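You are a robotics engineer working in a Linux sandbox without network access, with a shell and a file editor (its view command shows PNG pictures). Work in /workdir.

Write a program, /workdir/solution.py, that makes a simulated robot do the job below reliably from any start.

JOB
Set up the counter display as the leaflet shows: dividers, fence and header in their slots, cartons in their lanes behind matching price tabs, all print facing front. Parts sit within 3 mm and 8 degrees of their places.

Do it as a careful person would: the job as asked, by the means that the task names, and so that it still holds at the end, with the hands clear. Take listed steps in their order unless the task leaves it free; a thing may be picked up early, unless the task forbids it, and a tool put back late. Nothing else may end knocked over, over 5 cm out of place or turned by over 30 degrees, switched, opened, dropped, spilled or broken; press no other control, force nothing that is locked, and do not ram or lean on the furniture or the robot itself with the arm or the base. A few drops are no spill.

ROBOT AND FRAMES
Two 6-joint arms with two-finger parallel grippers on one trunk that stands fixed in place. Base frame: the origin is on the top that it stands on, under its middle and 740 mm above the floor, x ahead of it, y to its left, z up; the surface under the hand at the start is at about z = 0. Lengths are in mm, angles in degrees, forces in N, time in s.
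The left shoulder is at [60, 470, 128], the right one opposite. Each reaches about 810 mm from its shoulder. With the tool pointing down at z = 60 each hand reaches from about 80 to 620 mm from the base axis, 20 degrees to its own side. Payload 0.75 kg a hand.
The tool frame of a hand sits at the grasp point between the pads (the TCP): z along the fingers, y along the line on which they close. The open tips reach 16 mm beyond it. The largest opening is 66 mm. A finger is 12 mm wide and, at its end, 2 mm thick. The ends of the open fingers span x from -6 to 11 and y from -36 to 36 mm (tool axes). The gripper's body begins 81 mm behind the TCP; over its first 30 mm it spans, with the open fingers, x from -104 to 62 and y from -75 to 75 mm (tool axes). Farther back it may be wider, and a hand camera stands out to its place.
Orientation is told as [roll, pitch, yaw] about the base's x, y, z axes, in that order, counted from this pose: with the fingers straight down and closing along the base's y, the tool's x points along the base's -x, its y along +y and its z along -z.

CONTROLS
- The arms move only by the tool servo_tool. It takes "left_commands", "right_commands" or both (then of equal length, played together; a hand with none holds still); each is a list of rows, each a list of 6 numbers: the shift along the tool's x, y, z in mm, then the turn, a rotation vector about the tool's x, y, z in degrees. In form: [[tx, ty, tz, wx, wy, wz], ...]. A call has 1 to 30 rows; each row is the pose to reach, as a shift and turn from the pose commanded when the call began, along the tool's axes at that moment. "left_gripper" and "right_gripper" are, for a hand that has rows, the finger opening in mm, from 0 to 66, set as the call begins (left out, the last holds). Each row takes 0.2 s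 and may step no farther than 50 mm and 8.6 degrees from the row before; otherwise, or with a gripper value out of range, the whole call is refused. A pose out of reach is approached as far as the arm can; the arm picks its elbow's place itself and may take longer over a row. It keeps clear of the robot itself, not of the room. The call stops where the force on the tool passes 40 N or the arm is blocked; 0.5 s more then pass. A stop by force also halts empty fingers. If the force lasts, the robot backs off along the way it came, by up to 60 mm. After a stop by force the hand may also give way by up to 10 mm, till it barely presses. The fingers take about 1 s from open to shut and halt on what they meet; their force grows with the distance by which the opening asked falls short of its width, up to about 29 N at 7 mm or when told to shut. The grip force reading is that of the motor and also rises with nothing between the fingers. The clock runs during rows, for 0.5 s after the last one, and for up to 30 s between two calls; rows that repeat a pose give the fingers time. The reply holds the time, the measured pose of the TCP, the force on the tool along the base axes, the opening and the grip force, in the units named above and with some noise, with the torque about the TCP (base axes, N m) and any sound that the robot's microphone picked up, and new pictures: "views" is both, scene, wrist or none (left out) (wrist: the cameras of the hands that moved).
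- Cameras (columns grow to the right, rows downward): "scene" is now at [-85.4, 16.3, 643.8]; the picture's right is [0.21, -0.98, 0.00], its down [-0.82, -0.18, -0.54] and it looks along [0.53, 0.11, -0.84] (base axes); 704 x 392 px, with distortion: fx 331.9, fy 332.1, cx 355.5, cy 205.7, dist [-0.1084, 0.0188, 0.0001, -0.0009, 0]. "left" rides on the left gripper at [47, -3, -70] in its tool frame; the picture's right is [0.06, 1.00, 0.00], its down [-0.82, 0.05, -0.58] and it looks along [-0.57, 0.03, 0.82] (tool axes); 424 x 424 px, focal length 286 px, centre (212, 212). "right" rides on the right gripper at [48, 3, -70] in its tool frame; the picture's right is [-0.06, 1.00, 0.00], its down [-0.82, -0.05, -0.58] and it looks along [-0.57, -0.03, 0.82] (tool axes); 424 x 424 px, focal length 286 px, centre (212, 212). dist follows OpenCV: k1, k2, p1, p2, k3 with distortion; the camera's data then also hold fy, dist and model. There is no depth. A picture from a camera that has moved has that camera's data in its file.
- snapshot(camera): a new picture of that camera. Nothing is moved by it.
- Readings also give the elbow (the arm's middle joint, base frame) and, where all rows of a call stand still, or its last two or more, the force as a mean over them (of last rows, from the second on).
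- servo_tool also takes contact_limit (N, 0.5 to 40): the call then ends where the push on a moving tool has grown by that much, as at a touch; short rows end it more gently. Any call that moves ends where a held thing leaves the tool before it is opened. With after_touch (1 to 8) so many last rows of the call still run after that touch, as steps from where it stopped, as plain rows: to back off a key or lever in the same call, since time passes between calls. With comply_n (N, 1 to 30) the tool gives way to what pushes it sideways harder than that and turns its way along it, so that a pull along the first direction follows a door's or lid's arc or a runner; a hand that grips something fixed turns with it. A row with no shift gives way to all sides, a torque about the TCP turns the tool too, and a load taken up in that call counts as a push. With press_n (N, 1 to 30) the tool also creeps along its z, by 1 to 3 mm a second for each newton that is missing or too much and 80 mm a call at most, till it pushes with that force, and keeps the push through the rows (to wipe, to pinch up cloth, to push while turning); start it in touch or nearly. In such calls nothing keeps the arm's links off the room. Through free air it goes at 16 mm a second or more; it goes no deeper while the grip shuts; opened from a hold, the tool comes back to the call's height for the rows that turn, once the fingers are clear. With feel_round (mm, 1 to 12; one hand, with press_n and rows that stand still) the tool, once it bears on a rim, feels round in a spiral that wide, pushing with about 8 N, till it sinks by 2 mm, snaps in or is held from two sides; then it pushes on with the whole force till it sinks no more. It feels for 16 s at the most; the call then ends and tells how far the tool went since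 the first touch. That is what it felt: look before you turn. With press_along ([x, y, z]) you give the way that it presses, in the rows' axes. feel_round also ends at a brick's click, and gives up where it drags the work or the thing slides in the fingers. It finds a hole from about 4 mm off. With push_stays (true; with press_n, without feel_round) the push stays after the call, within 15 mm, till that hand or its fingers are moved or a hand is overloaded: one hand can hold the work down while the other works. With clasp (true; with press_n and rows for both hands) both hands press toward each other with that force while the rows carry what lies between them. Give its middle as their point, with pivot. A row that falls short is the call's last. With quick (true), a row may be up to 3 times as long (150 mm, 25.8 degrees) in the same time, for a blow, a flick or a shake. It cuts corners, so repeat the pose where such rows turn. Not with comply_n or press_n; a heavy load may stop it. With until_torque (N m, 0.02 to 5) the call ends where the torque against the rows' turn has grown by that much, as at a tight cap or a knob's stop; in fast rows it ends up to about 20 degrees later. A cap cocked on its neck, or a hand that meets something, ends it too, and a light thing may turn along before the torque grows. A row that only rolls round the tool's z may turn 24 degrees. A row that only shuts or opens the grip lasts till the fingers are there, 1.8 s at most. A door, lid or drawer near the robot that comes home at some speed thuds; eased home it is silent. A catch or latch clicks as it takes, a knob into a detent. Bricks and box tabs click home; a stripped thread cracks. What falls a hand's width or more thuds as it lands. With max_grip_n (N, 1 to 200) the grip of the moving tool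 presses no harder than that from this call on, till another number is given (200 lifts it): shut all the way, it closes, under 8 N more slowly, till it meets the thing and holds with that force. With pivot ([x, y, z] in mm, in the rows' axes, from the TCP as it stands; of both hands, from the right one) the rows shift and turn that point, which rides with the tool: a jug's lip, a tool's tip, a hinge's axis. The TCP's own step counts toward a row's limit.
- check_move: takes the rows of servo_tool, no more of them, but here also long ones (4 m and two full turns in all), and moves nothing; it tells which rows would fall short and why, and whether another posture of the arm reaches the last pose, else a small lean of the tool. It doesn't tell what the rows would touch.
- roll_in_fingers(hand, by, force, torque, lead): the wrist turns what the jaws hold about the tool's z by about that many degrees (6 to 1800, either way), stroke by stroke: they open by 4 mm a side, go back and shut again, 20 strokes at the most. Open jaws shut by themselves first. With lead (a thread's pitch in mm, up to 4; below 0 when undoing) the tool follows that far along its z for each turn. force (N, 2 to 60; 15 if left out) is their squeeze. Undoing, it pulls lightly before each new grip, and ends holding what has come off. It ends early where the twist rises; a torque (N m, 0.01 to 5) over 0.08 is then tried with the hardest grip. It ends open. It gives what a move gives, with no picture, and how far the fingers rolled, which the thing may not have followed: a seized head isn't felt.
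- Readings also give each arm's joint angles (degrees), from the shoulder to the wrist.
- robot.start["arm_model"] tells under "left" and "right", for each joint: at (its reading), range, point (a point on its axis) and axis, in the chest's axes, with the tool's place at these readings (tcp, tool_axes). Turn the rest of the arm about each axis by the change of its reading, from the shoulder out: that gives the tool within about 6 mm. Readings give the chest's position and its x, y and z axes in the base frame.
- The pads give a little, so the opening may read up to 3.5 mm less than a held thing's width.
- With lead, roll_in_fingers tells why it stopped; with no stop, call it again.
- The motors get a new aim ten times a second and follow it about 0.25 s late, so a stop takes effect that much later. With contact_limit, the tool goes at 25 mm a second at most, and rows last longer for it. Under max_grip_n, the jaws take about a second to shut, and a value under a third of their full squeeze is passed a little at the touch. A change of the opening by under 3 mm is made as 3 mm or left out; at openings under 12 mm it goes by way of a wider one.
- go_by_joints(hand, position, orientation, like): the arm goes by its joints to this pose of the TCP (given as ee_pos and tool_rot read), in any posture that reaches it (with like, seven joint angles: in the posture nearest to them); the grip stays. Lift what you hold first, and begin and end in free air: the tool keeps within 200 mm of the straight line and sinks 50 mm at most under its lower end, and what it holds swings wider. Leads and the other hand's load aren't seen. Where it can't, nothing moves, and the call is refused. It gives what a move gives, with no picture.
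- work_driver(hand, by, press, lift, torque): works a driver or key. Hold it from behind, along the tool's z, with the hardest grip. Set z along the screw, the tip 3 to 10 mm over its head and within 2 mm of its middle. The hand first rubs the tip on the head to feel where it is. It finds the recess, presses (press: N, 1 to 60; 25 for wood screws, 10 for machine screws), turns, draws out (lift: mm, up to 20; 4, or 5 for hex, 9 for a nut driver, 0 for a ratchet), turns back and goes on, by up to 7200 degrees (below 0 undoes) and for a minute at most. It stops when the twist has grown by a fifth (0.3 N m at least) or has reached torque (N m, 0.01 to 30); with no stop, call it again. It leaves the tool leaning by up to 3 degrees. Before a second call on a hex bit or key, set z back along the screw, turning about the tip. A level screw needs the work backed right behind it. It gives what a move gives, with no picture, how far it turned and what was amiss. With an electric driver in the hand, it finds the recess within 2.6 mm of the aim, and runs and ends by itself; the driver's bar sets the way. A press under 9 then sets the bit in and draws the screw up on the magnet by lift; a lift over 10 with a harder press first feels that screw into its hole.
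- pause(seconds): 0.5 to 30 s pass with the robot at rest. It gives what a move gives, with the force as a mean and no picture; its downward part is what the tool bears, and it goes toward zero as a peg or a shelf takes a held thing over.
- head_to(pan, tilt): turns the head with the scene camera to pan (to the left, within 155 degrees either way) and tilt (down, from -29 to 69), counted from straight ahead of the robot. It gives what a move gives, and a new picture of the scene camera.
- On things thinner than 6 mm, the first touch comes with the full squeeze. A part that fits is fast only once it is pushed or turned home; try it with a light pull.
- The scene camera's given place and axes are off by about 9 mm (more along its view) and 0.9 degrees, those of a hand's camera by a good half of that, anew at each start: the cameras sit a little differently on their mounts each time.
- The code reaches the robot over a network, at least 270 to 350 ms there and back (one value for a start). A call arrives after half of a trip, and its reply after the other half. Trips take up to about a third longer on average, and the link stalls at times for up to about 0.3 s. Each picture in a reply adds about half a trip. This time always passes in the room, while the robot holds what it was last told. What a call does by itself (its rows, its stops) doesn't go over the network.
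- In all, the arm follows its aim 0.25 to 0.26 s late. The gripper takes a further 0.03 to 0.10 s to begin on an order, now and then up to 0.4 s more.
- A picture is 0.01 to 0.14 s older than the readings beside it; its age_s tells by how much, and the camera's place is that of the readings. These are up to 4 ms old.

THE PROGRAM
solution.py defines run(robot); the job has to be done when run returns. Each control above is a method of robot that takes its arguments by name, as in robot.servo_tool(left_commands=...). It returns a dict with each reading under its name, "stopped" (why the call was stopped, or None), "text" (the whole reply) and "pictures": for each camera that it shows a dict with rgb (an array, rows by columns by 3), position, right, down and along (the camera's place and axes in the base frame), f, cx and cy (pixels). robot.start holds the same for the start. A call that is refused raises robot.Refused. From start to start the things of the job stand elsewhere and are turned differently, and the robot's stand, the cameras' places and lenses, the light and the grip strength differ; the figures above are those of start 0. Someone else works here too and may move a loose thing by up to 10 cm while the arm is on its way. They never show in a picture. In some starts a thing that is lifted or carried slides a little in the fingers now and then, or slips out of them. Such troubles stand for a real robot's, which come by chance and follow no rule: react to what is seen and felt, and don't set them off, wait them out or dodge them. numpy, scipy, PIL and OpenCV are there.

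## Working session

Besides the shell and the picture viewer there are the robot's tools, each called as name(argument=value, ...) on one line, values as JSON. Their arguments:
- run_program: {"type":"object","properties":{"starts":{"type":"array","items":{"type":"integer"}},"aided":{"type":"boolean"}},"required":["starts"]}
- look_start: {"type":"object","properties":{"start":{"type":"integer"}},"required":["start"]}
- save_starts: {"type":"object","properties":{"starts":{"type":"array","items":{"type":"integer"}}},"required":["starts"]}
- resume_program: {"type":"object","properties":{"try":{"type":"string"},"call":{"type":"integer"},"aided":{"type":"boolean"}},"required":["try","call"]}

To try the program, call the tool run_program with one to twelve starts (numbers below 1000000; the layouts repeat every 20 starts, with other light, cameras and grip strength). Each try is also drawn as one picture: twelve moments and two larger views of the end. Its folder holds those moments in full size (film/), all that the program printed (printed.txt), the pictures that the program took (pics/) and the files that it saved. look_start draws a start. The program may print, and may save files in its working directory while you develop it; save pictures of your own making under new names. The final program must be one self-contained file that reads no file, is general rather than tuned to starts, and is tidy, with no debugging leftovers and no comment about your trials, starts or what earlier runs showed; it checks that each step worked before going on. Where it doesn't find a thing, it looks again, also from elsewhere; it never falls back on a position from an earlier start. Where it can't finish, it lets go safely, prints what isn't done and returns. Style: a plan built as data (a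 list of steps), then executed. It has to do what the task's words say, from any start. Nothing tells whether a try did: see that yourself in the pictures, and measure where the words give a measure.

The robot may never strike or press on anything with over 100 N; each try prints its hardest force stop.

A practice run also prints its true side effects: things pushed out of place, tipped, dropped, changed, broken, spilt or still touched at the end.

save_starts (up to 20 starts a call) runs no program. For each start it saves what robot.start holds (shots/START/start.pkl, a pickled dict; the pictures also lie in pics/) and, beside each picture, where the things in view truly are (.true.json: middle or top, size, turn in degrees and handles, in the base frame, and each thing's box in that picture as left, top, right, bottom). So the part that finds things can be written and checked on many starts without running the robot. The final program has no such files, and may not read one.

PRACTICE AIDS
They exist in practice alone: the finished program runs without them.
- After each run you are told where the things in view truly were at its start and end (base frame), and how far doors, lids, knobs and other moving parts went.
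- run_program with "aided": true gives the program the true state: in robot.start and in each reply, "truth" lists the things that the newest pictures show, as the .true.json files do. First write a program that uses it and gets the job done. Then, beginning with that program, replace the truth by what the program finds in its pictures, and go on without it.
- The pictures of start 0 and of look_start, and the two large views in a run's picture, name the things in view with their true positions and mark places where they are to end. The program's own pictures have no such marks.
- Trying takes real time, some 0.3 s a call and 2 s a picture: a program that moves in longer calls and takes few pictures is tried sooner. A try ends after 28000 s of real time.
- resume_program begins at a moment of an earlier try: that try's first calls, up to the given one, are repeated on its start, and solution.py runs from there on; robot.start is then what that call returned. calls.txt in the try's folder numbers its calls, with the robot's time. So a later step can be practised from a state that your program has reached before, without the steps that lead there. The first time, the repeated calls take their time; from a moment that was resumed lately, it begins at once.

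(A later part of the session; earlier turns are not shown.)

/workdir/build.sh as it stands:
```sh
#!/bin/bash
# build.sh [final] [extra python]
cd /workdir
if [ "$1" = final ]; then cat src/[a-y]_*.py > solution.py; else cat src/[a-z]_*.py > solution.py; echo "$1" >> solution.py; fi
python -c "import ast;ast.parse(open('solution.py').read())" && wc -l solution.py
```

run_program(starts=[542,560,561,562,563,564,565,566])

```text
start 542: the program ran to its end; ended at 1408 s after 672 calls; force stops 0; side effects: none; picture: runs/033_start542/film.png
truly, at the start (base frame, mm): lane divider middle [370.0, -215.0, 30.0], turned 0.0 degrees; lane divider middle [370.0, -270.0, 30.0], turned 0.0 degrees; lane divider middle [370.0, -325.0, 30.0], turned 0.0 degrees; lane divider middle [370.0, -380.0, 30.0], turned 0.0 degrees; front fence middle [245.0, -300.0, 30.0], turned -90.0 degrees; header panel middle [491.0, -330.0, 82.0], turned -90.0 degrees; orange price tab middle [240.0, 295.0, 28.0], turned -90.0 degrees; peg carton middle [312.0, 300.0, 41.0], turned -87.0 degrees; peg carton middle [312.0, 212.0, 41.0], turned -92.0 degrees; peg carton middle [312.0, 124.0, 41.0], turned -89.0 degrees; teal price tab middle [240.0, 210.0, 28.0], turned -90.0 degrees; straw carton middle [472.0, 300.0, 60.0], turned -92.0 degrees; straw carton middle [472.0, 212.0, 60.0], turned -89.0 degrees; purple price tab middle [240.0, 125.0, 28.0], turned -90.0 degrees; tea light carton middle [390.0, 300.0, 41.0], turned -89.0 degrees; tea light carton middle [390.0, 212.0, 41.0], turned -87.0 degrees
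truly, at the end (base frame, mm): lane divider middle [346.0, 38.0, 36.0], turned 0.0 degrees; lane divider middle [345.0, -23.0, 36.0], turned 0.0 degrees; lane divider middle [346.0, -67.0, 36.0], turned 0.0 degrees; lane divider middle [345.0, -128.0, 36.0], turned 0.0 degrees; front fence middle [265.0, -45.0, 36.0], turned -90.0 degrees; header panel middle [427.0, -45.0, 88.0], turned -90.0 degrees; orange price tab middle [242.0, 8.0, 34.0], turned -90.0 degrees; peg carton middle [345.0, 8.0, 47.0], turned -90.0 degrees; peg carton middle [304.0, 9.0, 47.0], turned -90.0 degrees; peg carton middle [386.0, 7.0, 47.0], turned -90.0 degrees; teal price tab middle [242.0, -45.0, 34.0], turned -90.0 degrees; straw carton middle [315.0, -46.0, 66.0], turned -90.0 degrees; straw carton middle [375.0, -45.0, 66.0], turned -90.0 degrees; purple price tab middle [242.0, -98.0, 34.0], turned -90.0 degrees; tea light carton middle [346.0, -98.0, 47.0], turned -90.0 degrees; tea light carton middle [305.0, -97.0, 47.0], turned -90.0 degrees
blind to None
cpu 95 real 1992

start 560: the program ran to its end; ended at 1577 s after 700 calls; force stops 0; side effects: none; picture: runs/033_start560/film.png
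truly, at the start (base frame, mm): lane divider middle [320.0, -165.0, 30.0], turned 0.0 degrees; lane divider middle [320.0, -220.0, 30.0], turned 0.0 degrees; lane divider middle [320.0, -275.0, 30.0], turned 0.0 degrees; lane divider middle [320.0, -330.0, 30.0], turned 0.0 degrees; front fence middle [195.0, -250.0, 30.0], turned -90.0 degrees; header panel middle [441.0, -280.0, 82.0], turned -90.0 degrees; orange price tab middle [190.0, 345.0, 28.0], turned -90.0 degrees; peg carton middle [262.0, 350.0, 41.0], turned -87.0 degrees; peg carton middle [262.0, 262.0, 41.0], turned -92.0 degrees; peg carton middle [262.0, 174.0, 41.0], turned -89.0 degrees; teal price tab middle [190.0, 260.0, 28.0], turned -90.0 degrees; straw carton middle [422.0, 350.0, 60.0], turned -92.0 degrees; straw carton middle [422.0, 262.0, 60.0], turned -89.0 degrees; purple price tab middle [190.0, 175.0, 28.0], turned -90.0 degrees; tea light carton middle [340.0, 350.0, 41.0], turned -89.0 degrees; tea light carton middle [340.0, 262.0, 41.0], turned -87.0 degrees
truly, at the end (base frame, mm): lane divider middle [296.0, 88.0, 36.0], turned 0.0 degrees; lane divider middle [296.0, 28.0, 36.0], turned 0.0 degrees; lane divider middle [296.0, -18.0, 36.0], turned 0.0 degrees; lane divider middle [295.0, -78.0, 36.0], turned 0.0 degrees; front fence middle [214.0, 6.0, 36.0], turned -90.0 degrees; header panel middle [377.0, 5.0, 88.0], turned -90.0 degrees; orange price tab middle [193.0, 57.0, 34.0], turned -90.0 degrees; peg carton middle [296.0, 57.0, 47.0], turned -90.0 degrees; peg carton middle [254.0, 57.0, 47.0], turned -90.0 degrees; peg carton middle [336.0, 57.0, 47.0], turned -90.0 degrees; teal price tab middle [192.0, 5.0, 34.0], turned -90.0 degrees; straw carton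 middle [266.0, 7.0, 66.0], turned -90.0 degrees; straw carton middle [326.0, 4.0, 66.0], turned -90.0 degrees; purple price tab middle [192.0, -48.0, 34.0], turned -90.0 degrees; tea light carton middle [296.0, -48.0, 47.0], turned -90.0 degrees; tea light carton middle [255.0, -49.0, 47.0], turned -90.0 degrees
blind to peg carton
the tea light carton has shifted in the fingers; trying again
cpu 97 real 2169

start 561: the program ran to its end; ended at 1563 s after 728 calls; force stops 0; side effects: none; picture: runs/033_start561/film.png
truly, at the start (base frame, mm): lane divider middle [370.0, -215.0, 30.0], turned 0.0 degrees; lane divider middle [370.0, -270.0, 30.0], turned 0.0 degrees; lane divider middle [370.0, -325.0, 30.0], turned 0.0 degrees; lane divider middle [370.0, -380.0, 30.0], turned 0.0 degrees; front fence middle [245.0, -300.0, 30.0], turned -90.0 degrees; header panel middle [491.0, -330.0, 82.0], turned -90.0 degrees; orange price tab middle [240.0, 295.0, 28.0], turned -90.0 degrees; peg carton middle [312.0, 300.0, 41.0], turned -87.0 degrees; peg carton middle [312.0, 212.0, 41.0], turned -92.0 degrees; peg carton middle [312.0, 124.0, 41.0], turned -89.0 degrees; teal price tab middle [240.0, 210.0, 28.0], turned -90.0 degrees; straw carton middle [472.0, 300.0, 60.0], turned -92.0 degrees; straw carton middle [472.0, 212.0, 60.0], turned -89.0 degrees; purple price tab middle [240.0, 125.0, 28.0], turned -90.0 degrees; tea light carton middle [390.0, 300.0, 41.0], turned -89.0 degrees; tea light carton middle [390.0, 212.0, 41.0], turned -87.0 degrees
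truly, at the end (base frame, mm): lane divider middle [343.0, 38.0, 36.0], turned 0.0 degrees; lane divider middle [344.0, -22.0, 36.0], turned 0.0 degrees; lane divider middle [344.0, -68.0, 36.0], turned 0.0 degrees; lane divider middle [344.0, -127.0, 36.0], turned 0.0 degrees; front fence middle [263.0, -45.0, 36.0], turned -90.0 degrees; header panel middle [426.0, -45.0, 88.0], turned -90.0 degrees; orange price tab middle [241.0, 7.0, 34.0], turned -90.0 degrees; peg carton middle [343.0, 7.0, 47.0], turned -91.0 degrees; peg carton middle [302.0, 8.0, 47.0], turned -90.0 degrees; peg carton middle [385.0, 7.0, 47.0], turned -90.0 degrees; teal price tab middle [240.0, -45.0, 34.0], turned -90.0 degrees; straw carton middle [312.0, -44.0, 66.0], turned -90.0 degrees; straw carton middle [374.0, -46.0, 66.0], turned -90.0 degrees; purple price tab middle [240.0, -98.0, 34.0], turned -90.0 degrees; tea light carton middle [343.0, -98.0, 47.0], turned -90.0 degrees; tea light carton middle [302.0, -98.0, 47.0], turned -90.0 degrees
blind to teal tab
the tea light carton slipped out of the fingers; trying again
the tea light carton slipped out of the fingers; trying again
cpu 105 real 2061

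start 562: the program ran to its end; ended at 1574 s after 729 calls; force stops 0; side effects: none; picture: runs/033_start562/film.png
truly, at the start (base frame, mm): lane divider middle [370.0, -215.0, 30.0], turned 0.0 degrees; lane divider middle [370.0, -270.0, 30.0], turned 0.0 degrees; lane divider middle [370.0, -325.0, 30.0], turned 0.0 degrees; lane divider middle [370.0, -380.0, 30.0], turned 0.0 degrees; front fence middle [245.0, -300.0, 30.0], turned -90.0 degrees; header panel middle [491.0, -330.0, 82.0], turned -90.0 degrees; orange price tab middle [240.0, 295.0, 28.0], turned -90.0 degrees; peg carton middle [312.0, 300.0, 41.0], turned -87.0 degrees; peg carton middle [312.0, 212.0, 41.0], turned -92.0 degrees; peg carton middle [312.0, 124.0, 41.0], turned -89.0 degrees; teal price tab middle [240.0, 210.0, 28.0], turned -90.0 degrees; straw carton middle [472.0, 300.0, 60.0], turned -92.0 degrees; straw carton middle [472.0, 212.0, 60.0], turned -89.0 degrees; purple price tab middle [240.0, 125.0, 28.0], turned -90.0 degrees; tea light carton middle [390.0, 300.0, 41.0], turned -89.0 degrees; tea light carton middle [390.0, 212.0, 41.0], turned -87.0 degrees
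truly, at the end (base frame, mm): lane divider middle [346.0, 38.0, 36.0], turned 0.0 degrees; lane divider middle [345.0, -22.0, 36.0], turned 0.0 degrees; lane divider middle [346.0, -67.0, 36.0], turned 0.0 degrees; lane divider middle [346.0, -127.0, 36.0], turned 0.0 degrees; front fence middle [264.0, -44.0, 36.0], turned -90.0 degrees; header panel middle [426.0, -45.0, 88.0], turned -90.0 degrees; orange price tab middle [242.0, 7.0, 34.0], turned -90.0 degrees; peg carton middle [345.0, 8.0, 47.0], turned -90.0 degrees; peg carton middle [304.0, 7.0, 47.0], turned -90.0 degrees; peg carton middle [385.0, 6.0, 47.0], turned -90.0 degrees; teal price tab middle [242.0, -45.0, 34.0], turned -90.0 degrees; straw carton middle [315.0, -44.0, 66.0], turned -90.0 degrees; straw carton middle [376.0, -44.0, 66.0], turned -90.0 degrees; purple price tab middle [242.0, -98.0, 34.0], turned -90.0 degrees; tea light carton middle [345.0, -98.0, 47.0], turned -90.0 degrees; tea light carton middle [304.0, -99.0, 47.0], turned -90.0 degrees
blind to tea light carton
the peg carton slipped out of the fingers; trying again
cpu 106 real 2151

start 563: the program ran to its end; ended at 1698 s after 746 calls; force stops 0; side effects: none; picture: runs/033_start563/film.png
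truly, at the start (base frame, mm): lane divider middle [370.0, -215.0, 30.0], turned 0.0 degrees; lane divider middle [370.0, -270.0, 30.0], turned 0.0 degrees; lane divider middle [370.0, -325.0, 30.0], turned 0.0 degrees; lane divider middle [370.0, -380.0, 30.0], turned 0.0 degrees; front fence middle [245.0, -300.0, 30.0], turned -90.0 degrees; header panel middle [491.0, -330.0, 82.0], turned -90.0 degrees; orange price tab middle [240.0, 295.0, 28.0], turned -90.0 degrees; peg carton middle [312.0, 300.0, 41.0], turned -87.0 degrees; peg carton middle [312.0, 212.0, 41.0], turned -92.0 degrees; peg carton middle [292.0, 121.0, 41.0], turned 124.0 degrees; teal price tab middle [240.0, 210.0, 28.0], turned -90.0 degrees; straw carton middle [472.0, 300.0, 60.0], turned -92.0 degrees; straw carton middle [472.0, 212.0, 60.0], turned -89.0 degrees; purple price tab middle [240.0, 125.0, 28.0], turned -90.0 degrees; tea light carton middle [390.0, 300.0, 41.0], turned -89.0 degrees; tea light carton middle [390.0, 212.0, 41.0], turned -87.0 degrees
truly, at the end (base frame, mm): lane divider middle [345.0, 38.0, 36.0], turned 0.0 degrees; lane divider middle [345.0, -22.0, 36.0], turned 0.0 degrees; lane divider middle [346.0, -68.0, 36.0], turned 0.0 degrees; lane divider middle [346.0, -128.0, 36.0], turned 0.0 degrees; front fence middle [265.0, -45.0, 36.0], turned -90.0 degrees; header panel middle [426.0, -45.0, 88.0], turned -90.0 degrees; orange price tab middle [241.0, 7.0, 34.0], turned -90.0 degrees; peg carton middle [345.0, 8.0, 47.0], turned -90.0 degrees; peg carton middle [304.0, 7.0, 47.0], turned -90.0 degrees; peg carton middle [386.0, 7.0, 47.0], turned -90.0 degrees; teal price tab middle [242.0, -45.0, 34.0], turned -90.0 degrees; straw carton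 middle [315.0, -46.0, 66.0], turned -90.0 degrees; straw carton middle [377.0, -46.0, 66.0], turned -90.0 degrees; purple price tab middle [242.0, -98.0, 34.0], turned -90.0 degrees; tea light carton middle [344.0, -97.0, 47.0], turned -90.0 degrees; tea light carton middle [304.0, -98.0, 47.0], turned -90.0 degrees
blind to straw carton
the tea light carton slipped out of the fingers; trying again
the tea light carton slipped out of the fingers; trying again
cpu 114 real 2313

start 564: the program ran to its end; ended at 1542 s after 729 calls; force stops 0; side effects: none; picture: runs/033_start564/film.png
truly, at the start (base frame, mm): lane divider middle [370.0, -215.0, 30.0], turned 0.0 degrees; lane divider middle [370.0, -270.0, 30.0], turned 0.0 degrees; lane divider middle [370.0, -325.0, 30.0], turned 0.0 degrees; lane divider middle [370.0, -380.0, 30.0], turned 0.0 degrees; front fence middle [245.0, -300.0, 30.0], turned -90.0 degrees; header panel middle [494.0, -330.0, 82.0], turned -90.0 degrees; orange price tab middle [240.0, 295.0, 28.0], turned -90.0 degrees; peg carton middle [310.0, 309.0, 41.0], turned 87.0 degrees; peg carton middle [312.0, 212.0, 41.0], turned -92.0 degrees; peg carton middle [312.0, 124.0, 41.0], turned -89.0 degrees; teal price tab middle [240.0, 210.0, 28.0], turned -90.0 degrees; straw carton middle [472.0, 300.0, 60.0], turned -92.0 degrees; straw carton middle [472.0, 212.0, 60.0], turned -89.0 degrees; purple price tab middle [240.0, 125.0, 28.0], turned -90.0 degrees; tea light carton middle [390.0, 300.0, 41.0], turned -89.0 degrees; tea light carton middle [390.0, 212.0, 41.0], turned -87.0 degrees
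truly, at the end (base frame, mm): lane divider middle [345.0, 38.0, 36.0], turned 0.0 degrees; lane divider middle [346.0, -22.0, 36.0], turned 0.0 degrees; lane divider middle [345.0, -67.0, 36.0], turned 0.0 degrees; lane divider middle [346.0, -128.0, 36.0], turned 0.0 degrees; front fence middle [264.0, -44.0, 36.0], turned -90.0 degrees; header panel middle [428.0, -45.0, 88.0], turned -90.0 degrees; orange price tab middle [242.0, 8.0, 34.0], turned -90.0 degrees; peg carton middle [345.0, 9.0, 47.0], turned -90.0 degrees; peg carton middle [304.0, 7.0, 47.0], turned -90.0 degrees; peg carton middle [386.0, 7.0, 47.0], turned -90.0 degrees; teal price tab middle [242.0, -45.0, 34.0], turned -90.0 degrees; straw carton middle [316.0, -44.0, 66.0], turned -90.0 degrees; straw carton middle [376.0, -44.0, 66.0], turned -90.0 degrees; purple price tab middle [242.0, -97.0, 34.0], turned -90.0 degrees; tea light carton middle [345.0, -99.0, 47.0], turned -90.0 degrees; tea light carton middle [304.0, -98.0, 47.0], turned -90.0 degrees
blind to divider
cpu 102 real 2082

start 565: the program ran to its end; ended at 1733 s after 814 calls; force stops 0; side effects: none; picture: runs/033_start565/film.png
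truly, at the start (base frame, mm): lane divider middle [370.0, -215.0, 30.0], turned 0.0 degrees; lane divider middle [370.0, -270.0, 30.0], turned 0.0 degrees; lane divider middle [370.0, -325.0, 30.0], turned 0.0 degrees; lane divider middle [370.0, -380.0, 30.0], turned 0.0 degrees; front fence middle [245.0, -300.0, 30.0], turned -90.0 degrees; header panel middle [491.0, -330.0, 82.0], turned -90.0 degrees; orange price tab middle [240.0, 295.0, 28.0], turned -90.0 degrees; peg carton middle [312.0, 300.0, 41.0], turned -87.0 degrees; peg carton middle [312.0, 212.0, 41.0], turned -92.0 degrees; peg carton middle [301.0, 126.0, 41.0], turned 29.0 degrees; teal price tab middle [240.0, 210.0, 28.0], turned -90.0 degrees; straw carton middle [472.0, 300.0, 60.0], turned -92.0 degrees; straw carton middle [472.0, 212.0, 60.0], turned -89.0 degrees; purple price tab middle [240.0, 125.0, 28.0], turned -90.0 degrees; tea light carton middle [390.0, 300.0, 41.0], turned -89.0 degrees; tea light carton middle [390.0, 212.0, 41.0], turned -87.0 degrees
truly, at the end (base frame, mm): lane divider middle [344.0, 38.0, 36.0], turned 0.0 degrees; lane divider middle [344.0, -22.0, 36.0], turned 0.0 degrees; lane divider middle [344.0, -67.0, 36.0], turned 0.0 degrees; lane divider middle [343.0, -128.0, 36.0], turned 0.0 degrees; front fence middle [263.0, -45.0, 36.0], turned -90.0 degrees; header panel middle [425.0, -45.0, 88.0], turned -90.0 degrees; orange price tab middle [241.0, 7.0, 34.0], turned -90.0 degrees; peg carton middle [343.0, 7.0, 47.0], turned -90.0 degrees; peg carton middle [302.0, 8.0, 47.0], turned -90.0 degrees; peg carton middle [385.0, 7.0, 47.0], turned -90.0 degrees; teal price tab middle [241.0, -45.0, 34.0], turned -90.0 degrees; straw carton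 middle [314.0, -45.0, 66.0], turned -90.0 degrees; straw carton middle [374.0, -45.0, 66.0], turned -90.0 degrees; purple price tab middle [241.0, -98.0, 34.0], turned -91.0 degrees; tea light carton middle [344.0, -98.0, 47.0], turned -90.0 degrees; tea light carton middle [303.0, -96.0, 47.0], turned -90.0 degrees
blind to fence
the teal tab could not be made out in its place; trying again
the tea light carton is not where it was; trying again
cpu 118 real 2506

start 566: the program ran to its end; ended at 1485 s after 708 calls; force stops 0; side effects: none; picture: runs/033_start566/film.png
truly, at the start (base frame, mm): lane divider middle [370.0, -215.0, 30.0], turned 0.0 degrees; lane divider middle [370.0, -270.0, 30.0], turned 0.0 degrees; lane divider middle [370.0, -325.0, 30.0], turned 0.0 degrees; lane divider middle [370.0, -380.0, 30.0], turned 0.0 degrees; front fence middle [245.0, -300.0, 30.0], turned -90.0 degrees; header panel middle [491.0, -330.0, 82.0], turned -90.0 degrees; orange price tab middle [240.0, 295.0, 28.0], turned -90.0 degrees; peg carton middle [312.0, 300.0, 41.0], turned -87.0 degrees; peg carton middle [312.0, 212.0, 41.0], turned -92.0 degrees; peg carton middle [312.0, 124.0, 41.0], turned -89.0 degrees; teal price tab middle [240.0, 210.0, 28.0], turned -90.0 degrees; straw carton middle [472.0, 300.0, 60.0], turned -92.0 degrees; straw carton middle [472.0, 212.0, 60.0], turned -89.0 degrees; purple price tab middle [240.0, 125.0, 28.0], turned -90.0 degrees; tea light carton middle [390.0, 300.0, 41.0], turned -89.0 degrees; tea light carton middle [390.0, 212.0, 41.0], turned -87.0 degrees
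truly, at the end (base frame, mm): lane divider middle [344.0, 38.0, 36.0], turned 0.0 degrees; lane divider middle [344.0, -23.0, 36.0], turned 0.0 degrees; lane divider middle [344.0, -68.0, 36.0], turned 0.0 degrees; lane divider middle [343.0, -128.0, 36.0], turned 0.0 degrees; front fence middle [263.0, -45.0, 36.0], turned -90.0 degrees; header panel middle [426.0, -45.0, 88.0], turned -90.0 degrees; orange price tab middle [240.0, 7.0, 34.0], turned -90.0 degrees; peg carton middle [343.0, 7.0, 47.0], turned -91.0 degrees; peg carton middle [302.0, 7.0, 47.0], turned -91.0 degrees; peg carton middle [384.0, 7.0, 47.0], turned -90.0 degrees; teal price tab middle [240.0, -45.0, 34.0], turned -90.0 degrees; straw carton middle [313.0, -47.0, 66.0], turned -90.0 degrees; straw carton middle [374.0, -44.0, 66.0], turned -90.0 degrees; purple price tab middle [240.0, -98.0, 34.0], turned -89.0 degrees; tea light carton middle [344.0, -97.0, 47.0], turned -90.0 degrees; tea light carton middle [302.0, -98.0, 47.0], turned -90.0 degrees
blind to orange tab
cpu 103 real 2017
```

```bash
cd /workdir && ls runs | tail -10 | tr '\n' ' ' && rm -rf src_034 && cp -r src src_034 && ./build.sh final && md5sum solution.py && awk 'length > 120' solution.py | wc -l && python dev/unused.py && grep -n -i -E "[^e]open\(|pickle|trace\.|debug|imwrite|truth|trial|blind|start [0-9]|run [0-9]" solution.py; diff <(cat src_030/[a-y]_*.py) solution.py
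```

```text
031_start546 031_start547 033_start542 033_start560 033_start561 033_start562 033_start563 033_start564 033_start565 033_start566 2059 solution.py
6355a1e6d7694db525dd887424a54fdb  solution.py
0
unused: ['run']
attrs never read: []
undefined: set()
542c542,543
<     masks['white'] = (np.abs(chroma) < 0.17) & (image[..., 1] > 118)
---
>     masks['light'] = image[..., 1] > 118
>     masks['white'] = (np.abs(chroma) < 0.17) & masks['light']
550a552,562
> def with_print(masks, part):
>     """The pixels of a part's colour and the print among them, which glare may spread right across a carton."""
>     mask = masks[part.kind.colour] | masks['green'] & (part.kind is HEADER)
>     return filled(mask if part.thin else mask | masks['light'] & ndimage.binary_closing(mask, iterations=8))
> 
> 
> def may_pass_for(part, kind):
>     """Whether a part may show a kind's colour: it has white print, and in glare yellow and orange look alike."""
>     return kind.colour in (part.kind.colour, 'white') or (part.kind.colour, kind.colour) == ('yellow', 'orange')
> 
> 
578c590
<     bare = ~filled(masks[part.kind.colour]) & ~np.any([masks[name] for name in (*HUES, 'black')], 0)
---
>     bare = ~with_print(masks, part) & ~np.any([masks[name] for name in (*HUES, 'black')], 0)
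607,609c619,620
<     own = masks[kind.colour] | (masks['green'] & (kind is HEADER))
<     if kind is not DIVIDER:
<         own = filled(own)
---
>     probe, found = Part(kind, np.eye(4)), []
>     own = masks['white'] if kind is DIVIDER else with_print(masks, probe)
614d624
<     probe, found = Part(kind, np.eye(4)), []
1289a1300,1301
>         for kind in filter(self.lacking, SURVEY_ORDER):
>             self.hunt(kind)
1366c1378
<                      if part not in former and kind.colour in (part.kind.colour, 'white')]
---
>                      if part not in former and may_pass_for(part, kind)]
1907c1919
<         """Looks from above with the hands for a part that the head doesn't see."""
---
>         """Looks from above with the hands for the parts of a kind that the head doesn't see."""
1916c1928
<                 if self.lying_about(kind):
---
>                 if not self.lacking(kind):
1918c1930,1931
<         raise Setback(f'no {kind.name} was found')
---
>         if not self.lying_about(kind):
>             raise Setback(f'no {kind.name} was found')
1980a1994
>         self.make_way(arm)
```

run_program(starts=[580,582,583,585,587,589,591,592,593,595,597,598])

```text
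start 580: the program ran to its end; ended at 1522 s after 713 calls; force stops 0; side effects: none; picture: runs/034_start580/film.png
truly, at the start (base frame, mm): lane divider middle [320.0, -165.0, 30.0], turned 0.0 degrees; lane divider middle [320.0, -220.0, 30.0], turned 0.0 degrees; lane divider middle [320.0, -275.0, 30.0], turned 0.0 degrees; lane divider middle [320.0, -330.0, 30.0], turned 0.0 degrees; front fence middle [195.0, -250.0, 30.0], turned -90.0 degrees; header panel middle [441.0, -280.0, 82.0], turned -90.0 degrees; orange price tab middle [190.0, 345.0, 28.0], turned -90.0 degrees; peg carton middle [262.0, 350.0, 41.0], turned -87.0 degrees; peg carton middle [262.0, 262.0, 41.0], turned -92.0 degrees; peg carton middle [262.0, 174.0, 41.0], turned -89.0 degrees; teal price tab middle [190.0, 260.0, 28.0], turned -90.0 degrees; straw carton middle [422.0, 350.0, 60.0], turned -92.0 degrees; straw carton middle [422.0, 262.0, 60.0], turned -89.0 degrees; purple price tab middle [190.0, 175.0, 28.0], turned -90.0 degrees; tea light carton middle [340.0, 350.0, 41.0], turned -89.0 degrees; tea light carton middle [340.0, 262.0, 41.0], turned -87.0 degrees
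truly, at the end (base frame, mm): lane divider middle [295.0, 88.0, 36.0], turned 0.0 degrees; lane divider middle [296.0, 28.0, 36.0], turned 0.0 degrees; lane divider middle [295.0, -17.0, 36.0], turned 0.0 degrees; lane divider middle [296.0, -78.0, 36.0], turned 0.0 degrees; front fence middle [214.0, 5.0, 36.0], turned -90.0 degrees; header panel middle [376.0, 6.0, 88.0], turned -90.0 degrees; orange price tab middle [192.0, 57.0, 34.0], turned -90.0 degrees; peg carton middle [295.0, 58.0, 47.0], turned -90.0 degrees; peg carton middle [254.0, 58.0, 47.0], turned -90.0 degrees; peg carton middle [335.0, 58.0, 47.0], turned -90.0 degrees; teal price tab middle [192.0, 5.0, 34.0], turned -90.0 degrees; straw carton middle [264.0, 5.0, 66.0], turned -90.0 degrees; straw carton middle [324.0, 4.0, 66.0], turned -90.0 degrees; purple price tab middle [192.0, -48.0, 34.0], turned -90.0 degrees; tea light carton middle [296.0, -47.0, 47.0], turned -90.0 degrees; tea light carton middle [254.0, -47.0, 47.0], turned -90.0 degrees

start 582: the program ran to its end; ended at 1542 s after 739 calls; force stops 0; side effects: none; picture: runs/034_start582/film.png
truly, at the start (base frame, mm): lane divider middle [370.0, -215.0, 30.0], turned 0.0 degrees; lane divider middle [370.0, -270.0, 30.0], turned 0.0 degrees; lane divider middle [370.0, -325.0, 30.0], turned 0.0 degrees; lane divider middle [370.0, -380.0, 30.0], turned 0.0 degrees; front fence middle [245.0, -300.0, 30.0], turned -90.0 degrees; header panel middle [491.0, -330.0, 82.0], turned -90.0 degrees; orange price tab middle [240.0, 295.0, 28.0], turned -90.0 degrees; peg carton middle [312.0, 300.0, 41.0], turned -87.0 degrees; peg carton middle [312.0, 212.0, 41.0], turned -92.0 degrees;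 peg carton middle [312.0, 124.0, 41.0], turned -89.0 degrees; teal price tab middle [240.0, 210.0, 28.0], turned -90.0 degrees; straw carton middle [472.0, 300.0, 60.0], turned -92.0 degrees; straw carton middle [472.0, 212.0, 60.0], turned -89.0 degrees; purple price tab middle [240.0, 125.0, 28.0], turned -90.0 degrees; tea light carton middle [390.0, 300.0, 41.0], turned -89.0 degrees; tea light carton middle [390.0, 212.0, 41.0], turned -87.0 degrees
truly, at the end (base frame, mm): lane divider middle [346.0, 38.0, 36.0], turned 0.0 degrees; lane divider middle [346.0, -22.0, 36.0], turned 0.0 degrees; lane divider middle [346.0, -68.0, 36.0], turned 0.0 degrees; lane divider middle [345.0, -127.0, 36.0], turned 0.0 degrees; front fence middle [265.0, -44.0, 36.0], turned -90.0 degrees; header panel middle [426.0, -45.0, 88.0], turned -90.0 degrees; orange price tab middle [242.0, 7.0, 34.0], turned -90.0 degrees; peg carton middle [345.0, 8.0, 47.0], turned -90.0 degrees; peg carton middle [304.0, 8.0, 47.0], turned -90.0 degrees; peg carton middle [385.0, 7.0, 47.0], turned -90.0 degrees; teal price tab middle [242.0, -45.0, 34.0], turned -90.0 degrees; straw carton middle [314.0, -45.0, 66.0], turned -90.0 degrees; straw carton middle [375.0, -46.0, 66.0], turned -90.0 degrees; purple price tab middle [242.0, -98.0, 34.0], turned -90.0 degrees; tea light carton middle [345.0, -98.0, 47.0], turned -90.0 degrees; tea light carton middle [305.0, -97.0, 47.0], turned -90.0 degrees
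the tea light carton slipped out of the fingers; trying again

start 583: the program ran to its end; ended at 1818 s after 841 calls; force stops 0; side effects: none; picture: runs/034_start583/film.png
truly, at the start (base frame, mm): lane divider middle [370.0, -215.0, 30.0], turned 0.0 degrees; lane divider middle [370.0, -270.0, 30.0], turned 0.0 degrees; lane divider middle [370.0, -325.0, 30.0], turned 0.0 degrees; lane divider middle [370.0, -380.0, 30.0], turned 0.0 degrees; front fence middle [245.0, -300.0, 30.0], turned -90.0 degrees; header panel middle [491.0, -330.0, 82.0], turned -90.0 degrees; orange price tab middle [240.0, 295.0, 28.0], turned -90.0 degrees; peg carton middle [312.0, 300.0, 41.0], turned -87.0 degrees; peg carton middle [312.0, 212.0, 41.0], turned -92.0 degrees; peg carton middle [292.0, 121.0, 41.0], turned 124.0 degrees; teal price tab middle [240.0, 210.0, 28.0], turned -90.0 degrees; straw carton middle [472.0, 300.0, 60.0], turned -92.0 degrees; straw carton middle [472.0, 212.0, 60.0], turned -89.0 degrees; purple price tab middle [240.0, 125.0, 28.0], turned -90.0 degrees; tea light carton middle [390.0, 300.0, 41.0], turned -89.0 degrees; tea light carton middle [390.0, 212.0, 41.0], turned -87.0 degrees
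truly, at the end (base frame, mm): lane divider middle [345.0, 38.0, 36.0], turned 0.0 degrees; lane divider middle [346.0, -21.0, 36.0], turned 0.0 degrees; front fence middle [265.0, -44.0, 36.0], turned -90.0 degrees; header panel middle [426.0, -44.0, 88.0], turned -90.0 degrees; orange price tab middle [243.0, 8.0, 34.0], turned -90.0 degrees; peg carton middle [346.0, 8.0, 47.0], turned -90.0 degrees; peg carton middle [304.0, 9.0, 47.0], turned -90.0 degrees; peg carton middle [386.0, 9.0, 47.0], turned -90.0 degrees; teal price tab middle [243.0, -45.0, 34.0], turned -90.0 degrees; straw carton middle [315.0, -44.0, 66.0], turned -90.0 degrees; straw carton middle [377.0, -43.0, 66.0], turned -90.0 degrees; purple price tab middle [242.0, -97.0, 34.0], turned -90.0 degrees; tea light carton middle [345.0, -97.0, 47.0], turned -90.0 degrees; tea light carton middle [304.0, -97.0, 47.0], turned -90.0 degrees; tea light carton middle [386.0, -97.0, 47.0], turned -90.0 degrees; blue t-shirt middle [365.0, 549.0, 28.0], its own corners (two of the hem, then the upper outer ends) [[302.0, 567.0, 2.0], [330.0, 480.0, 2.0], [361.0, 453.0, 1.0], [321.0, 631.0, 1.0]], the middle of its top edge [464.0, 528.0, 2.0], 20% lying open
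the peg carton slipped out of the fingers; trying again

start 585: the program ran to its end; ended at 1988 s after 892 calls; force stops 0; side effects: none; picture: runs/034_start585/film.png
truly, at the start (base frame, mm): lane divider middle [370.0, -215.0, 30.0], turned 0.0 degrees; lane divider middle [370.0, -270.0, 30.0], turned 0.0 degrees; lane divider middle [370.0, -325.0, 30.0], turned 0.0 degrees; lane divider middle [370.0, -380.0, 30.0], turned 0.0 degrees; front fence middle [245.0, -300.0, 30.0], turned -90.0 degrees; header panel middle [491.0, -330.0, 82.0], turned -90.0 degrees; orange price tab middle [240.0, 295.0, 28.0], turned -90.0 degrees; peg carton middle [312.0, 300.0, 41.0], turned -87.0 degrees; peg carton middle [312.0, 212.0, 41.0], turned -92.0 degrees; peg carton middle [301.0, 126.0, 41.0], turned 29.0 degrees; teal price tab middle [240.0, 210.0, 28.0], turned -90.0 degrees; straw carton middle [472.0, 300.0, 60.0], turned -92.0 degrees; straw carton middle [472.0, 212.0, 60.0], turned -89.0 degrees; purple price tab middle [240.0, 125.0, 28.0], turned -90.0 degrees; tea light carton middle [390.0, 300.0, 41.0], turned -89.0 degrees; tea light carton middle [390.0, 212.0, 41.0], turned -87.0 degrees
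truly, at the end (base frame, mm): lane divider middle [346.0, 38.0, 36.0], turned 0.0 degrees; lane divider middle [346.0, -22.0, 36.0], turned 0.0 degrees; lane divider middle [346.0, -67.0, 36.0], turned 0.0 degrees; lane divider middle [346.0, -127.0, 36.0], turned 0.0 degrees; front fence middle [265.0, -44.0, 36.0], turned -90.0 degrees; header panel middle [428.0, -44.0, 88.0], turned -90.0 degrees; orange price tab middle [242.0, 8.0, 34.0], turned -89.0 degrees; peg carton middle [344.0, 7.0, 47.0], turned -90.0 degrees; peg carton middle [304.0, 8.0, 47.0], turned -90.0 degrees; peg carton middle [387.0, 8.0, 47.0], turned -90.0 degrees; teal price tab middle [243.0, -45.0, 34.0], turned -90.0 degrees; straw carton middle [315.0, -45.0, 66.0], turned -90.0 degrees; straw carton middle [376.0, -45.0, 66.0], turned -90.0 degrees; purple price tab middle [242.0, -97.0, 34.0], turned -90.0 degrees; tea light carton middle [345.0, -97.0, 47.0], turned -90.0 degrees; tea light carton middle [305.0, -97.0, 47.0], turned -90.0 degrees
the teal tab could not be made out in its place; trying again
the header would not go in; trying again
the header is off its place; trying again

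start 587: the program ran to its end; ended at 1677 s after 798 calls; force stops 0; side effects: none; picture: runs/034_start587/film.png
truly, at the start (base frame, mm): lane divider middle [370.0, -215.0, 30.0], turned 0.0 degrees; lane divider middle [370.0, -270.0, 30.0], turned 0.0 degrees; lane divider middle [370.0, -325.0, 30.0], turned 0.0 degrees; lane divider middle [370.0, -380.0, 30.0], turned 0.0 degrees; front fence middle [245.0, -300.0, 30.0], turned -90.0 degrees; header panel middle [491.0, -330.0, 82.0], turned -90.0 degrees; orange price tab middle [240.0, 295.0, 28.0], turned -90.0 degrees; peg carton middle [312.0, 300.0, 41.0], turned -87.0 degrees; peg carton middle [312.0, 212.0, 41.0], turned -92.0 degrees; peg carton middle [312.0, 124.0, 41.0], turned -89.0 degrees; teal price tab middle [240.0, 210.0, 28.0], turned -90.0 degrees; straw carton middle [472.0, 300.0, 60.0], turned -92.0 degrees; straw carton middle [472.0, 212.0, 60.0], turned -89.0 degrees; purple price tab middle [240.0, 125.0, 28.0], turned -90.0 degrees; tea light carton middle [390.0, 300.0, 41.0], turned -89.0 degrees; tea light carton middle [390.0, 212.0, 41.0], turned -87.0 degrees
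truly, at the end (base frame, mm): lane divider middle [346.0, 38.0, 36.0], turned 0.0 degrees; lane divider middle [346.0, -22.0, 36.0], turned 0.0 degrees; lane divider middle [345.0, -67.0, 36.0], turned 0.0 degrees; front fence middle [264.0, -45.0, 36.0], turned -90.0 degrees; header panel middle [426.0, -44.0, 88.0], turned -90.0 degrees; orange price tab middle [243.0, 8.0, 34.0], turned -90.0 degrees; peg carton middle [345.0, 8.0, 47.0], turned -90.0 degrees; peg carton middle [304.0, 8.0, 47.0], turned -90.0 degrees; peg carton middle [386.0, 8.0, 47.0], turned -90.0 degrees; teal price tab middle [242.0, -45.0, 34.0], turned -90.0 degrees; straw carton middle [316.0, -44.0, 66.0], turned -90.0 degrees; straw carton middle [377.0, -44.0, 66.0], turned -90.0 degrees; purple price tab middle [242.0, -98.0, 34.0], turned -90.0 degrees; tea light carton middle [345.0, -97.0, 47.0], turned -90.0 degrees; tea light carton middle [304.0, -97.0, 47.0], turned -90.0 degrees; tea light carton middle [385.0, -96.0, 47.0], turned -90.0 degrees
the header would not go in; trying again

start 589: the program ran to its end; ended at 1271 s after 592 calls; force stops 0; side effects: none; picture: runs/034_start589/film.png
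truly, at the start (base frame, mm): lane divider middle [320.0, -165.0, 30.0], turned 0.0 degrees; lane divider middle [320.0, -220.0, 30.0], turned 0.0 degrees; lane divider middle [320.0, -275.0, 30.0], turned 0.0 degrees; lane divider middle [320.0, -330.0, 30.0], turned 0.0 degrees; front fence middle [195.0, -250.0, 30.0], turned -90.0 degrees; header panel middle [441.0, -280.0, 82.0], turned -90.0 degrees; orange price tab middle [190.0, 345.0, 28.0], turned -90.0 degrees; peg carton middle [262.0, 350.0, 41.0], turned -87.0 degrees; peg carton middle [262.0, 262.0, 41.0], turned -92.0 degrees; peg carton middle [262.0, 174.0, 41.0], turned -89.0 degrees; teal price tab middle [190.0, 260.0, 28.0], turned -90.0 degrees; straw carton middle [422.0, 350.0, 60.0], turned -92.0 degrees; straw carton middle [422.0, 262.0, 60.0], turned -89.0 degrees; purple price tab middle [190.0, 175.0, 28.0], turned -90.0 degrees; tea light carton middle [340.0, 350.0, 41.0], turned -89.0 degrees; tea light carton middle [345.0, 254.0, 41.0], turned -73.0 degrees
truly, at the end (base frame, mm): lane divider middle [295.0, 88.0, 36.0], turned 0.0 degrees; lane divider middle [296.0, 28.0, 36.0], turned 0.0 degrees; lane divider middle [295.0, -18.0, 36.0], turned 0.0 degrees; lane divider middle [296.0, -78.0, 36.0], turned 0.0 degrees; front fence middle [214.0, 5.0, 36.0], turned -90.0 degrees; header panel middle [378.0, 6.0, 88.0], turned -90.0 degrees; orange price tab middle [193.0, 58.0, 34.0], turned -90.0 degrees; peg carton middle [296.0, 58.0, 47.0], turned -90.0 degrees; peg carton middle [254.0, 58.0, 47.0], turned -90.0 degrees; peg carton middle [336.0, 57.0, 47.0], turned -90.0 degrees; teal price tab middle [192.0, 5.0, 34.0], turned -90.0 degrees; straw carton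 middle [264.0, 7.0, 66.0], turned -90.0 degrees; straw carton middle [326.0, 5.0, 66.0], turned -90.0 degrees; purple price tab middle [191.0, -48.0, 34.0], turned -90.0 degrees; tea light carton middle [294.0, -48.0, 47.0], turned -90.0 degrees; tea light carton middle [254.0, -48.0, 47.0], turned -90.0 degrees

start 591: the program ran to its end; ended at 1415 s after 680 calls; force stops 0; side effects: none; picture: runs/034_start591/film.png
truly, at the start (base frame, mm): lane divider middle [370.0, -215.0, 30.0], turned 0.0 degrees; lane divider middle [370.0, -270.0, 30.0], turned 0.0 degrees; lane divider middle [370.0, -325.0, 30.0], turned 0.0 degrees; lane divider middle [370.0, -380.0, 30.0], turned 0.0 degrees; front fence middle [245.0, -300.0, 30.0], turned -90.0 degrees; header panel middle [494.0, -330.0, 82.0], turned -90.0 degrees; orange price tab middle [240.0, 295.0, 28.0], turned -90.0 degrees; peg carton middle [305.0, 311.0, 41.0], turned 7.0 degrees; peg carton middle [312.0, 212.0, 41.0], turned -92.0 degrees; peg carton middle [312.0, 124.0, 41.0], turned -89.0 degrees; teal price tab middle [240.0, 210.0, 28.0], turned -90.0 degrees; straw carton middle [472.0, 300.0, 60.0], turned -92.0 degrees; straw carton middle [472.0, 212.0, 60.0], turned -89.0 degrees; purple price tab middle [240.0, 125.0, 28.0], turned -90.0 degrees; tea light carton middle [390.0, 300.0, 41.0], turned -89.0 degrees; tea light carton middle [390.0, 212.0, 41.0], turned -87.0 degrees
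truly, at the end (base frame, mm): lane divider middle [346.0, 38.0, 36.0], turned 0.0 degrees; lane divider middle [345.0, -22.0, 36.0], turned 0.0 degrees; lane divider middle [345.0, -67.0, 36.0], turned 0.0 degrees; front fence middle [264.0, -44.0, 36.0], turned -90.0 degrees; header panel middle [428.0, -44.0, 88.0], turned -90.0 degrees; orange price tab middle [241.0, 8.0, 34.0], turned -90.0 degrees; peg carton middle [345.0, 8.0, 47.0], turned -90.0 degrees; peg carton middle [304.0, 7.0, 47.0], turned -90.0 degrees; peg carton middle [386.0, 7.0, 47.0], turned -90.0 degrees; teal price tab middle [241.0, -45.0, 34.0], turned -90.0 degrees; straw carton middle [315.0, -45.0, 66.0], turned -90.0 degrees; straw carton middle [377.0, -45.0, 66.0], turned -90.0 degrees; purple price tab middle [242.0, -97.0, 34.0], turned -90.0 degrees; tea light carton middle [345.0, -96.0, 47.0], turned -90.0 degrees; tea light carton middle [304.0, -97.0, 47.0], turned -90.0 degrees; tea light carton middle [385.0, -97.0, 47.0], turned -90.0 degrees

start 592: the program ran to its end; ended at 1406 s after 665 calls; force stops 0; side effects: none; picture: runs/034_start592/film.png
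truly, at the start (base frame, mm): lane divider middle [370.0, -265.0, 30.0], turned 0.0 degrees; lane divider middle [370.0, -320.0, 30.0], turned 0.0 degrees; lane divider middle [370.0, -375.0, 30.0], turned 0.0 degrees; lane divider middle [370.0, -430.0, 30.0], turned 0.0 degrees; front fence middle [245.0, -350.0, 30.0], turned -90.0 degrees; header panel middle [494.0, -380.0, 82.0], turned -90.0 degrees; orange price tab middle [240.0, 245.0, 28.0], turned -90.0 degrees; peg carton middle [318.0, 259.0, 41.0], turned 95.0 degrees; peg carton middle [307.0, 176.0, 41.0], turned 10.0 degrees; peg carton middle [312.0, 74.0, 41.0], turned -89.0 degrees; teal price tab middle [240.0, 160.0, 28.0], turned -90.0 degrees; straw carton middle [472.0, 250.0, 60.0], turned -92.0 degrees; straw carton middle [472.0, 162.0, 60.0], turned -89.0 degrees; purple price tab middle [240.0, 75.0, 28.0], turned -90.0 degrees; tea light carton middle [390.0, 250.0, 41.0], turned -89.0 degrees; tea light carton middle [390.0, 162.0, 41.0], turned -87.0 degrees
truly, at the end (base frame, mm): lane divider middle [345.0, -12.0, 36.0], turned 0.0 degrees; lane divider middle [346.0, -72.0, 36.0], turned 0.0 degrees; lane divider middle [346.0, -117.0, 36.0], turned 0.0 degrees; lane divider middle [346.0, -177.0, 36.0], turned 0.0 degrees; front fence middle [264.0, -94.0, 36.0], turned -90.0 degrees; header panel middle [426.0, -94.0, 88.0], turned -90.0 degrees; orange price tab middle [242.0, -43.0, 34.0], turned -90.0 degrees; peg carton middle [345.0, -42.0, 47.0], turned -90.0 degrees; peg carton middle [304.0, -42.0, 47.0], turned -90.0 degrees; peg carton middle [386.0, -42.0, 47.0], turned -90.0 degrees; teal price tab middle [242.0, -94.0, 34.0], turned -90.0 degrees; straw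 carton middle [316.0, -94.0, 66.0], turned -90.0 degrees; straw carton middle [377.0, -94.0, 66.0], turned -90.0 degrees; purple price tab middle [242.0, -148.0, 34.0], turned -90.0 degrees; tea light carton middle [346.0, -147.0, 47.0], turned -90.0 degrees; tea light carton middle [304.0, -148.0, 47.0], turned -90.0 degrees

start 593: the program ran to its end; ended at 1518 s after 724 calls; force stops 0; side effects: none; picture: runs/034_start593/film.png
truly, at the start (base frame, mm): lane divider middle [370.0, -165.0, 30.0], turned 0.0 degrees; lane divider middle [370.0, -220.0, 30.0], turned 0.0 degrees; lane divider middle [370.0, -275.0, 30.0], turned 0.0 degrees; lane divider middle [370.0, -330.0, 30.0], turned 0.0 degrees; front fence middle [245.0, -250.0, 30.0], turned -90.0 degrees; header panel middle [494.0, -280.0, 82.0], turned -90.0 degrees; orange price tab middle [240.0, 345.0, 28.0], turned -90.0 degrees; peg carton middle [312.0, 350.0, 41.0], turned -87.0 degrees; peg carton middle [312.0, 262.0, 41.0], turned -92.0 degrees; peg carton middle [312.0, 174.0, 41.0], turned -89.0 degrees; teal price tab middle [240.0, 260.0, 28.0], turned -90.0 degrees; straw carton middle [472.0, 350.0, 60.0], turned -92.0 degrees; straw carton middle [472.0, 262.0, 60.0], turned -89.0 degrees; purple price tab middle [240.0, 175.0, 28.0], turned -90.0 degrees; tea light carton middle [382.0, 365.0, 41.0], turned 93.0 degrees; tea light carton middle [390.0, 262.0, 41.0], turned -87.0 degrees
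truly, at the end (base frame, mm): lane divider middle [345.0, 89.0, 36.0], turned 0.0 degrees; lane divider middle [345.0, 28.0, 36.0], turned 0.0 degrees; lane divider middle [345.0, -17.0, 36.0], turned 0.0 degrees; lane divider middle [346.0, -77.0, 36.0], turned 0.0 degrees; front fence middle [265.0, 6.0, 36.0], turned -90.0 degrees; header panel middle [426.0, 6.0, 88.0], turned -90.0 degrees; orange price tab middle [242.0, 58.0, 34.0], turned -90.0 degrees; peg carton middle [345.0, 59.0, 47.0], turned -90.0 degrees; peg carton middle [304.0, 59.0, 47.0], turned -90.0 degrees; peg carton middle [387.0, 59.0, 47.0], turned -90.0 degrees; teal price tab middle [242.0, 6.0, 34.0], turned -90.0 degrees; straw carton middle [316.0, 7.0, 66.0], turned -90.0 degrees; straw carton middle [377.0, 5.0, 66.0], turned -90.0 degrees; purple price tab middle [242.0, -48.0, 34.0], turned -90.0 degrees; tea light carton middle [345.0, -47.0, 47.0], turned -90.0 degrees; tea light carton middle [305.0, -47.0, 47.0], turned -90.0 degrees
the tea light carton is not where it was; trying again
the tea light carton slipped out of the fingers; trying again
the straw carton is off its place; trying again

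start 595: the program ran to its end; ended at 1543 s after 716 calls; force stops 0; side effects: none; picture: runs/034_start595/film.png
truly, at the start (base frame, mm): lane divider middle [370.0, -215.0, 30.0], turned 0.0 degrees; lane divider middle [370.0, -270.0, 30.0], turned 0.0 degrees; lane divider middle [370.0, -325.0, 30.0], turned 0.0 degrees; lane divider middle [370.0, -380.0, 30.0], turned 0.0 degrees; front fence middle [245.0, -300.0, 30.0], turned -90.0 degrees; header panel middle [491.0, -330.0, 82.0], turned -90.0 degrees; orange price tab middle [240.0, 295.0, 28.0], turned -90.0 degrees; peg carton middle [312.0, 300.0, 41.0], turned -87.0 degrees; peg carton middle [312.0, 212.0, 41.0], turned -92.0 degrees; peg carton middle [312.0, 124.0, 41.0], turned -89.0 degrees; teal price tab middle [240.0, 210.0, 28.0], turned -90.0 degrees; straw carton middle [472.0, 300.0, 60.0], turned -92.0 degrees; straw carton middle [472.0, 212.0, 60.0], turned -89.0 degrees; purple price tab middle [240.0, 125.0, 28.0], turned -90.0 degrees; tea light carton middle [390.0, 300.0, 41.0], turned -89.0 degrees; tea light carton middle [390.0, 212.0, 41.0], turned -87.0 degrees
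truly, at the end (base frame, mm): lane divider middle [344.0, 37.0, 36.0], turned 0.0 degrees; lane divider middle [344.0, -23.0, 36.0], turned 0.0 degrees; lane divider middle [343.0, -68.0, 36.0], turned 0.0 degrees; lane divider middle [343.0, -128.0, 36.0], turned 0.0 degrees; front fence middle [263.0, -45.0, 36.0], turned -90.0 degrees; header panel middle [426.0, -45.0, 88.0], turned -90.0 degrees; orange price tab middle [240.0, 7.0, 34.0], turned -90.0 degrees; peg carton middle [343.0, 7.0, 47.0], turned -91.0 degrees; peg carton middle [302.0, 8.0, 47.0], turned -90.0 degrees; peg carton middle [384.0, 7.0, 47.0], turned -90.0 degrees; teal price tab middle [240.0, -45.0, 34.0], turned -90.0 degrees; straw carton middle [312.0, -44.0, 66.0], turned -90.0 degrees; straw carton middle [373.0, -47.0, 66.0], turned -90.0 degrees; purple price tab middle [240.0, -98.0, 34.0], turned -90.0 degrees; tea light carton middle [344.0, -99.0, 47.0], turned -90.0 degrees; tea light carton middle [302.0, -99.0, 47.0], turned -90.0 degrees
the peg carton slipped out of the fingers; trying again

start 597: the program ran to its end; ended at 1446 s after 685 calls; force stops 0; side effects: none; picture: runs/034_start597/film.png
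truly, at the start (base frame, mm): lane divider middle [370.0, -165.0, 30.0], turned 0.0 degrees; lane divider middle [370.0, -220.0, 30.0], turned 0.0 degrees; lane divider middle [370.0, -275.0, 30.0], turned 0.0 degrees; lane divider middle [370.0, -330.0, 30.0], turned 0.0 degrees; front fence middle [245.0, -250.0, 30.0], turned -90.0 degrees; header panel middle [491.0, -280.0, 82.0], turned -90.0 degrees; orange price tab middle [240.0, 345.0, 28.0], turned -90.0 degrees; peg carton middle [312.0, 350.0, 41.0], turned -87.0 degrees; peg carton middle [312.0, 262.0, 41.0], turned -92.0 degrees; peg carton middle [312.0, 174.0, 41.0], turned -89.0 degrees; teal price tab middle [240.0, 260.0, 28.0], turned -90.0 degrees; straw carton middle [472.0, 350.0, 60.0], turned -92.0 degrees; straw carton middle [472.0, 262.0, 60.0], turned -89.0 degrees; purple price tab middle [240.0, 175.0, 28.0], turned -90.0 degrees; tea light carton middle [390.0, 350.0, 41.0], turned -89.0 degrees; tea light carton middle [390.0, 262.0, 41.0], turned -87.0 degrees
truly, at the end (base frame, mm): lane divider middle [345.0, 87.0, 36.0], turned 0.0 degrees; lane divider middle [345.0, 28.0, 36.0], turned 0.0 degrees; lane divider middle [345.0, -18.0, 36.0], turned 0.0 degrees; lane divider middle [346.0, -78.0, 36.0], turned 0.0 degrees; front fence middle [264.0, 5.0, 36.0], turned -90.0 degrees; header panel middle [426.0, 5.0, 88.0], turned -90.0 degrees; orange price tab middle [242.0, 57.0, 34.0], turned -90.0 degrees; peg carton middle [345.0, 56.0, 47.0], turned -90.0 degrees; peg carton middle [304.0, 56.0, 47.0], turned -90.0 degrees; peg carton middle [385.0, 57.0, 47.0], turned -90.0 degrees; teal price tab middle [242.0, 5.0, 34.0], turned -90.0 degrees; straw carton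 middle [314.0, 6.0, 66.0], turned -90.0 degrees; straw carton middle [375.0, 5.0, 66.0], turned -90.0 degrees; purple price tab middle [242.0, -48.0, 34.0], turned -90.0 degrees; tea light carton middle [346.0, -48.0, 47.0], turned -90.0 degrees; tea light carton middle [304.0, -49.0, 47.0], turned -89.0 degrees
the tea light carton is not where it was; trying again

start 598: the program ran to its end; ended at 1602 s after 762 calls; force stops 0; side effects: none; picture: runs/034_start598/film.png
truly, at the start (base frame, mm): lane divider middle [370.0, -215.0, 30.0], turned 0.0 degrees; lane divider middle [370.0, -270.0, 30.0], turned 0.0 degrees; lane divider middle [370.0, -325.0, 30.0], turned 0.0 degrees; lane divider middle [370.0, -380.0, 30.0], turned 0.0 degrees; front fence middle [245.0, -300.0, 30.0], turned -90.0 degrees; header panel middle [493.0, -330.0, 82.0], turned -90.0 degrees; orange price tab middle [240.0, 295.0, 28.0], turned -90.0 degrees; peg carton middle [307.0, 289.0, 41.0], turned -170.0 degrees; peg carton middle [312.0, 212.0, 41.0], turned -92.0 degrees; peg carton middle [312.0, 124.0, 41.0], turned -89.0 degrees; teal price tab middle [240.0, 210.0, 28.0], turned -90.0 degrees; straw carton middle [472.0, 300.0, 60.0], turned -92.0 degrees; straw carton middle [472.0, 212.0, 60.0], turned -89.0 degrees; purple price tab middle [240.0, 125.0, 28.0], turned -90.0 degrees; tea light carton middle [390.0, 300.0, 41.0], turned -89.0 degrees; tea light carton middle [390.0, 212.0, 41.0], turned -87.0 degrees
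truly, at the end (base frame, mm): lane divider middle [346.0, 38.0, 36.0], turned 0.0 degrees; lane divider middle [345.0, -22.0, 36.0], turned 0.0 degrees; lane divider middle [346.0, -67.0, 36.0], turned 0.0 degrees; front fence middle [265.0, -45.0, 36.0], turned -90.0 degrees; header panel middle [427.0, -44.0, 88.0], turned -90.0 degrees; orange price tab middle [242.0, 7.0, 34.0], turned -90.0 degrees; peg carton middle [344.0, 8.0, 47.0], turned -90.0 degrees; peg carton middle [304.0, 7.0, 47.0], turned -90.0 degrees; peg carton middle [387.0, 7.0, 47.0], turned -90.0 degrees; teal price tab middle [242.0, -45.0, 34.0], turned -90.0 degrees; straw carton middle [316.0, -44.0, 66.0], turned -89.0 degrees; straw carton middle [377.0, -45.0, 66.0], turned -90.0 degrees; purple price tab middle [242.0, -97.0, 34.0], turned -90.0 degrees; tea light carton middle [345.0, -98.0, 47.0], turned -90.0 degrees; tea light carton middle [304.0, -98.0, 47.0], turned -90.0 degrees; tea light carton middle [385.0, -96.0, 47.0], turned -90.0 degrees
the header would not go in; trying again
```

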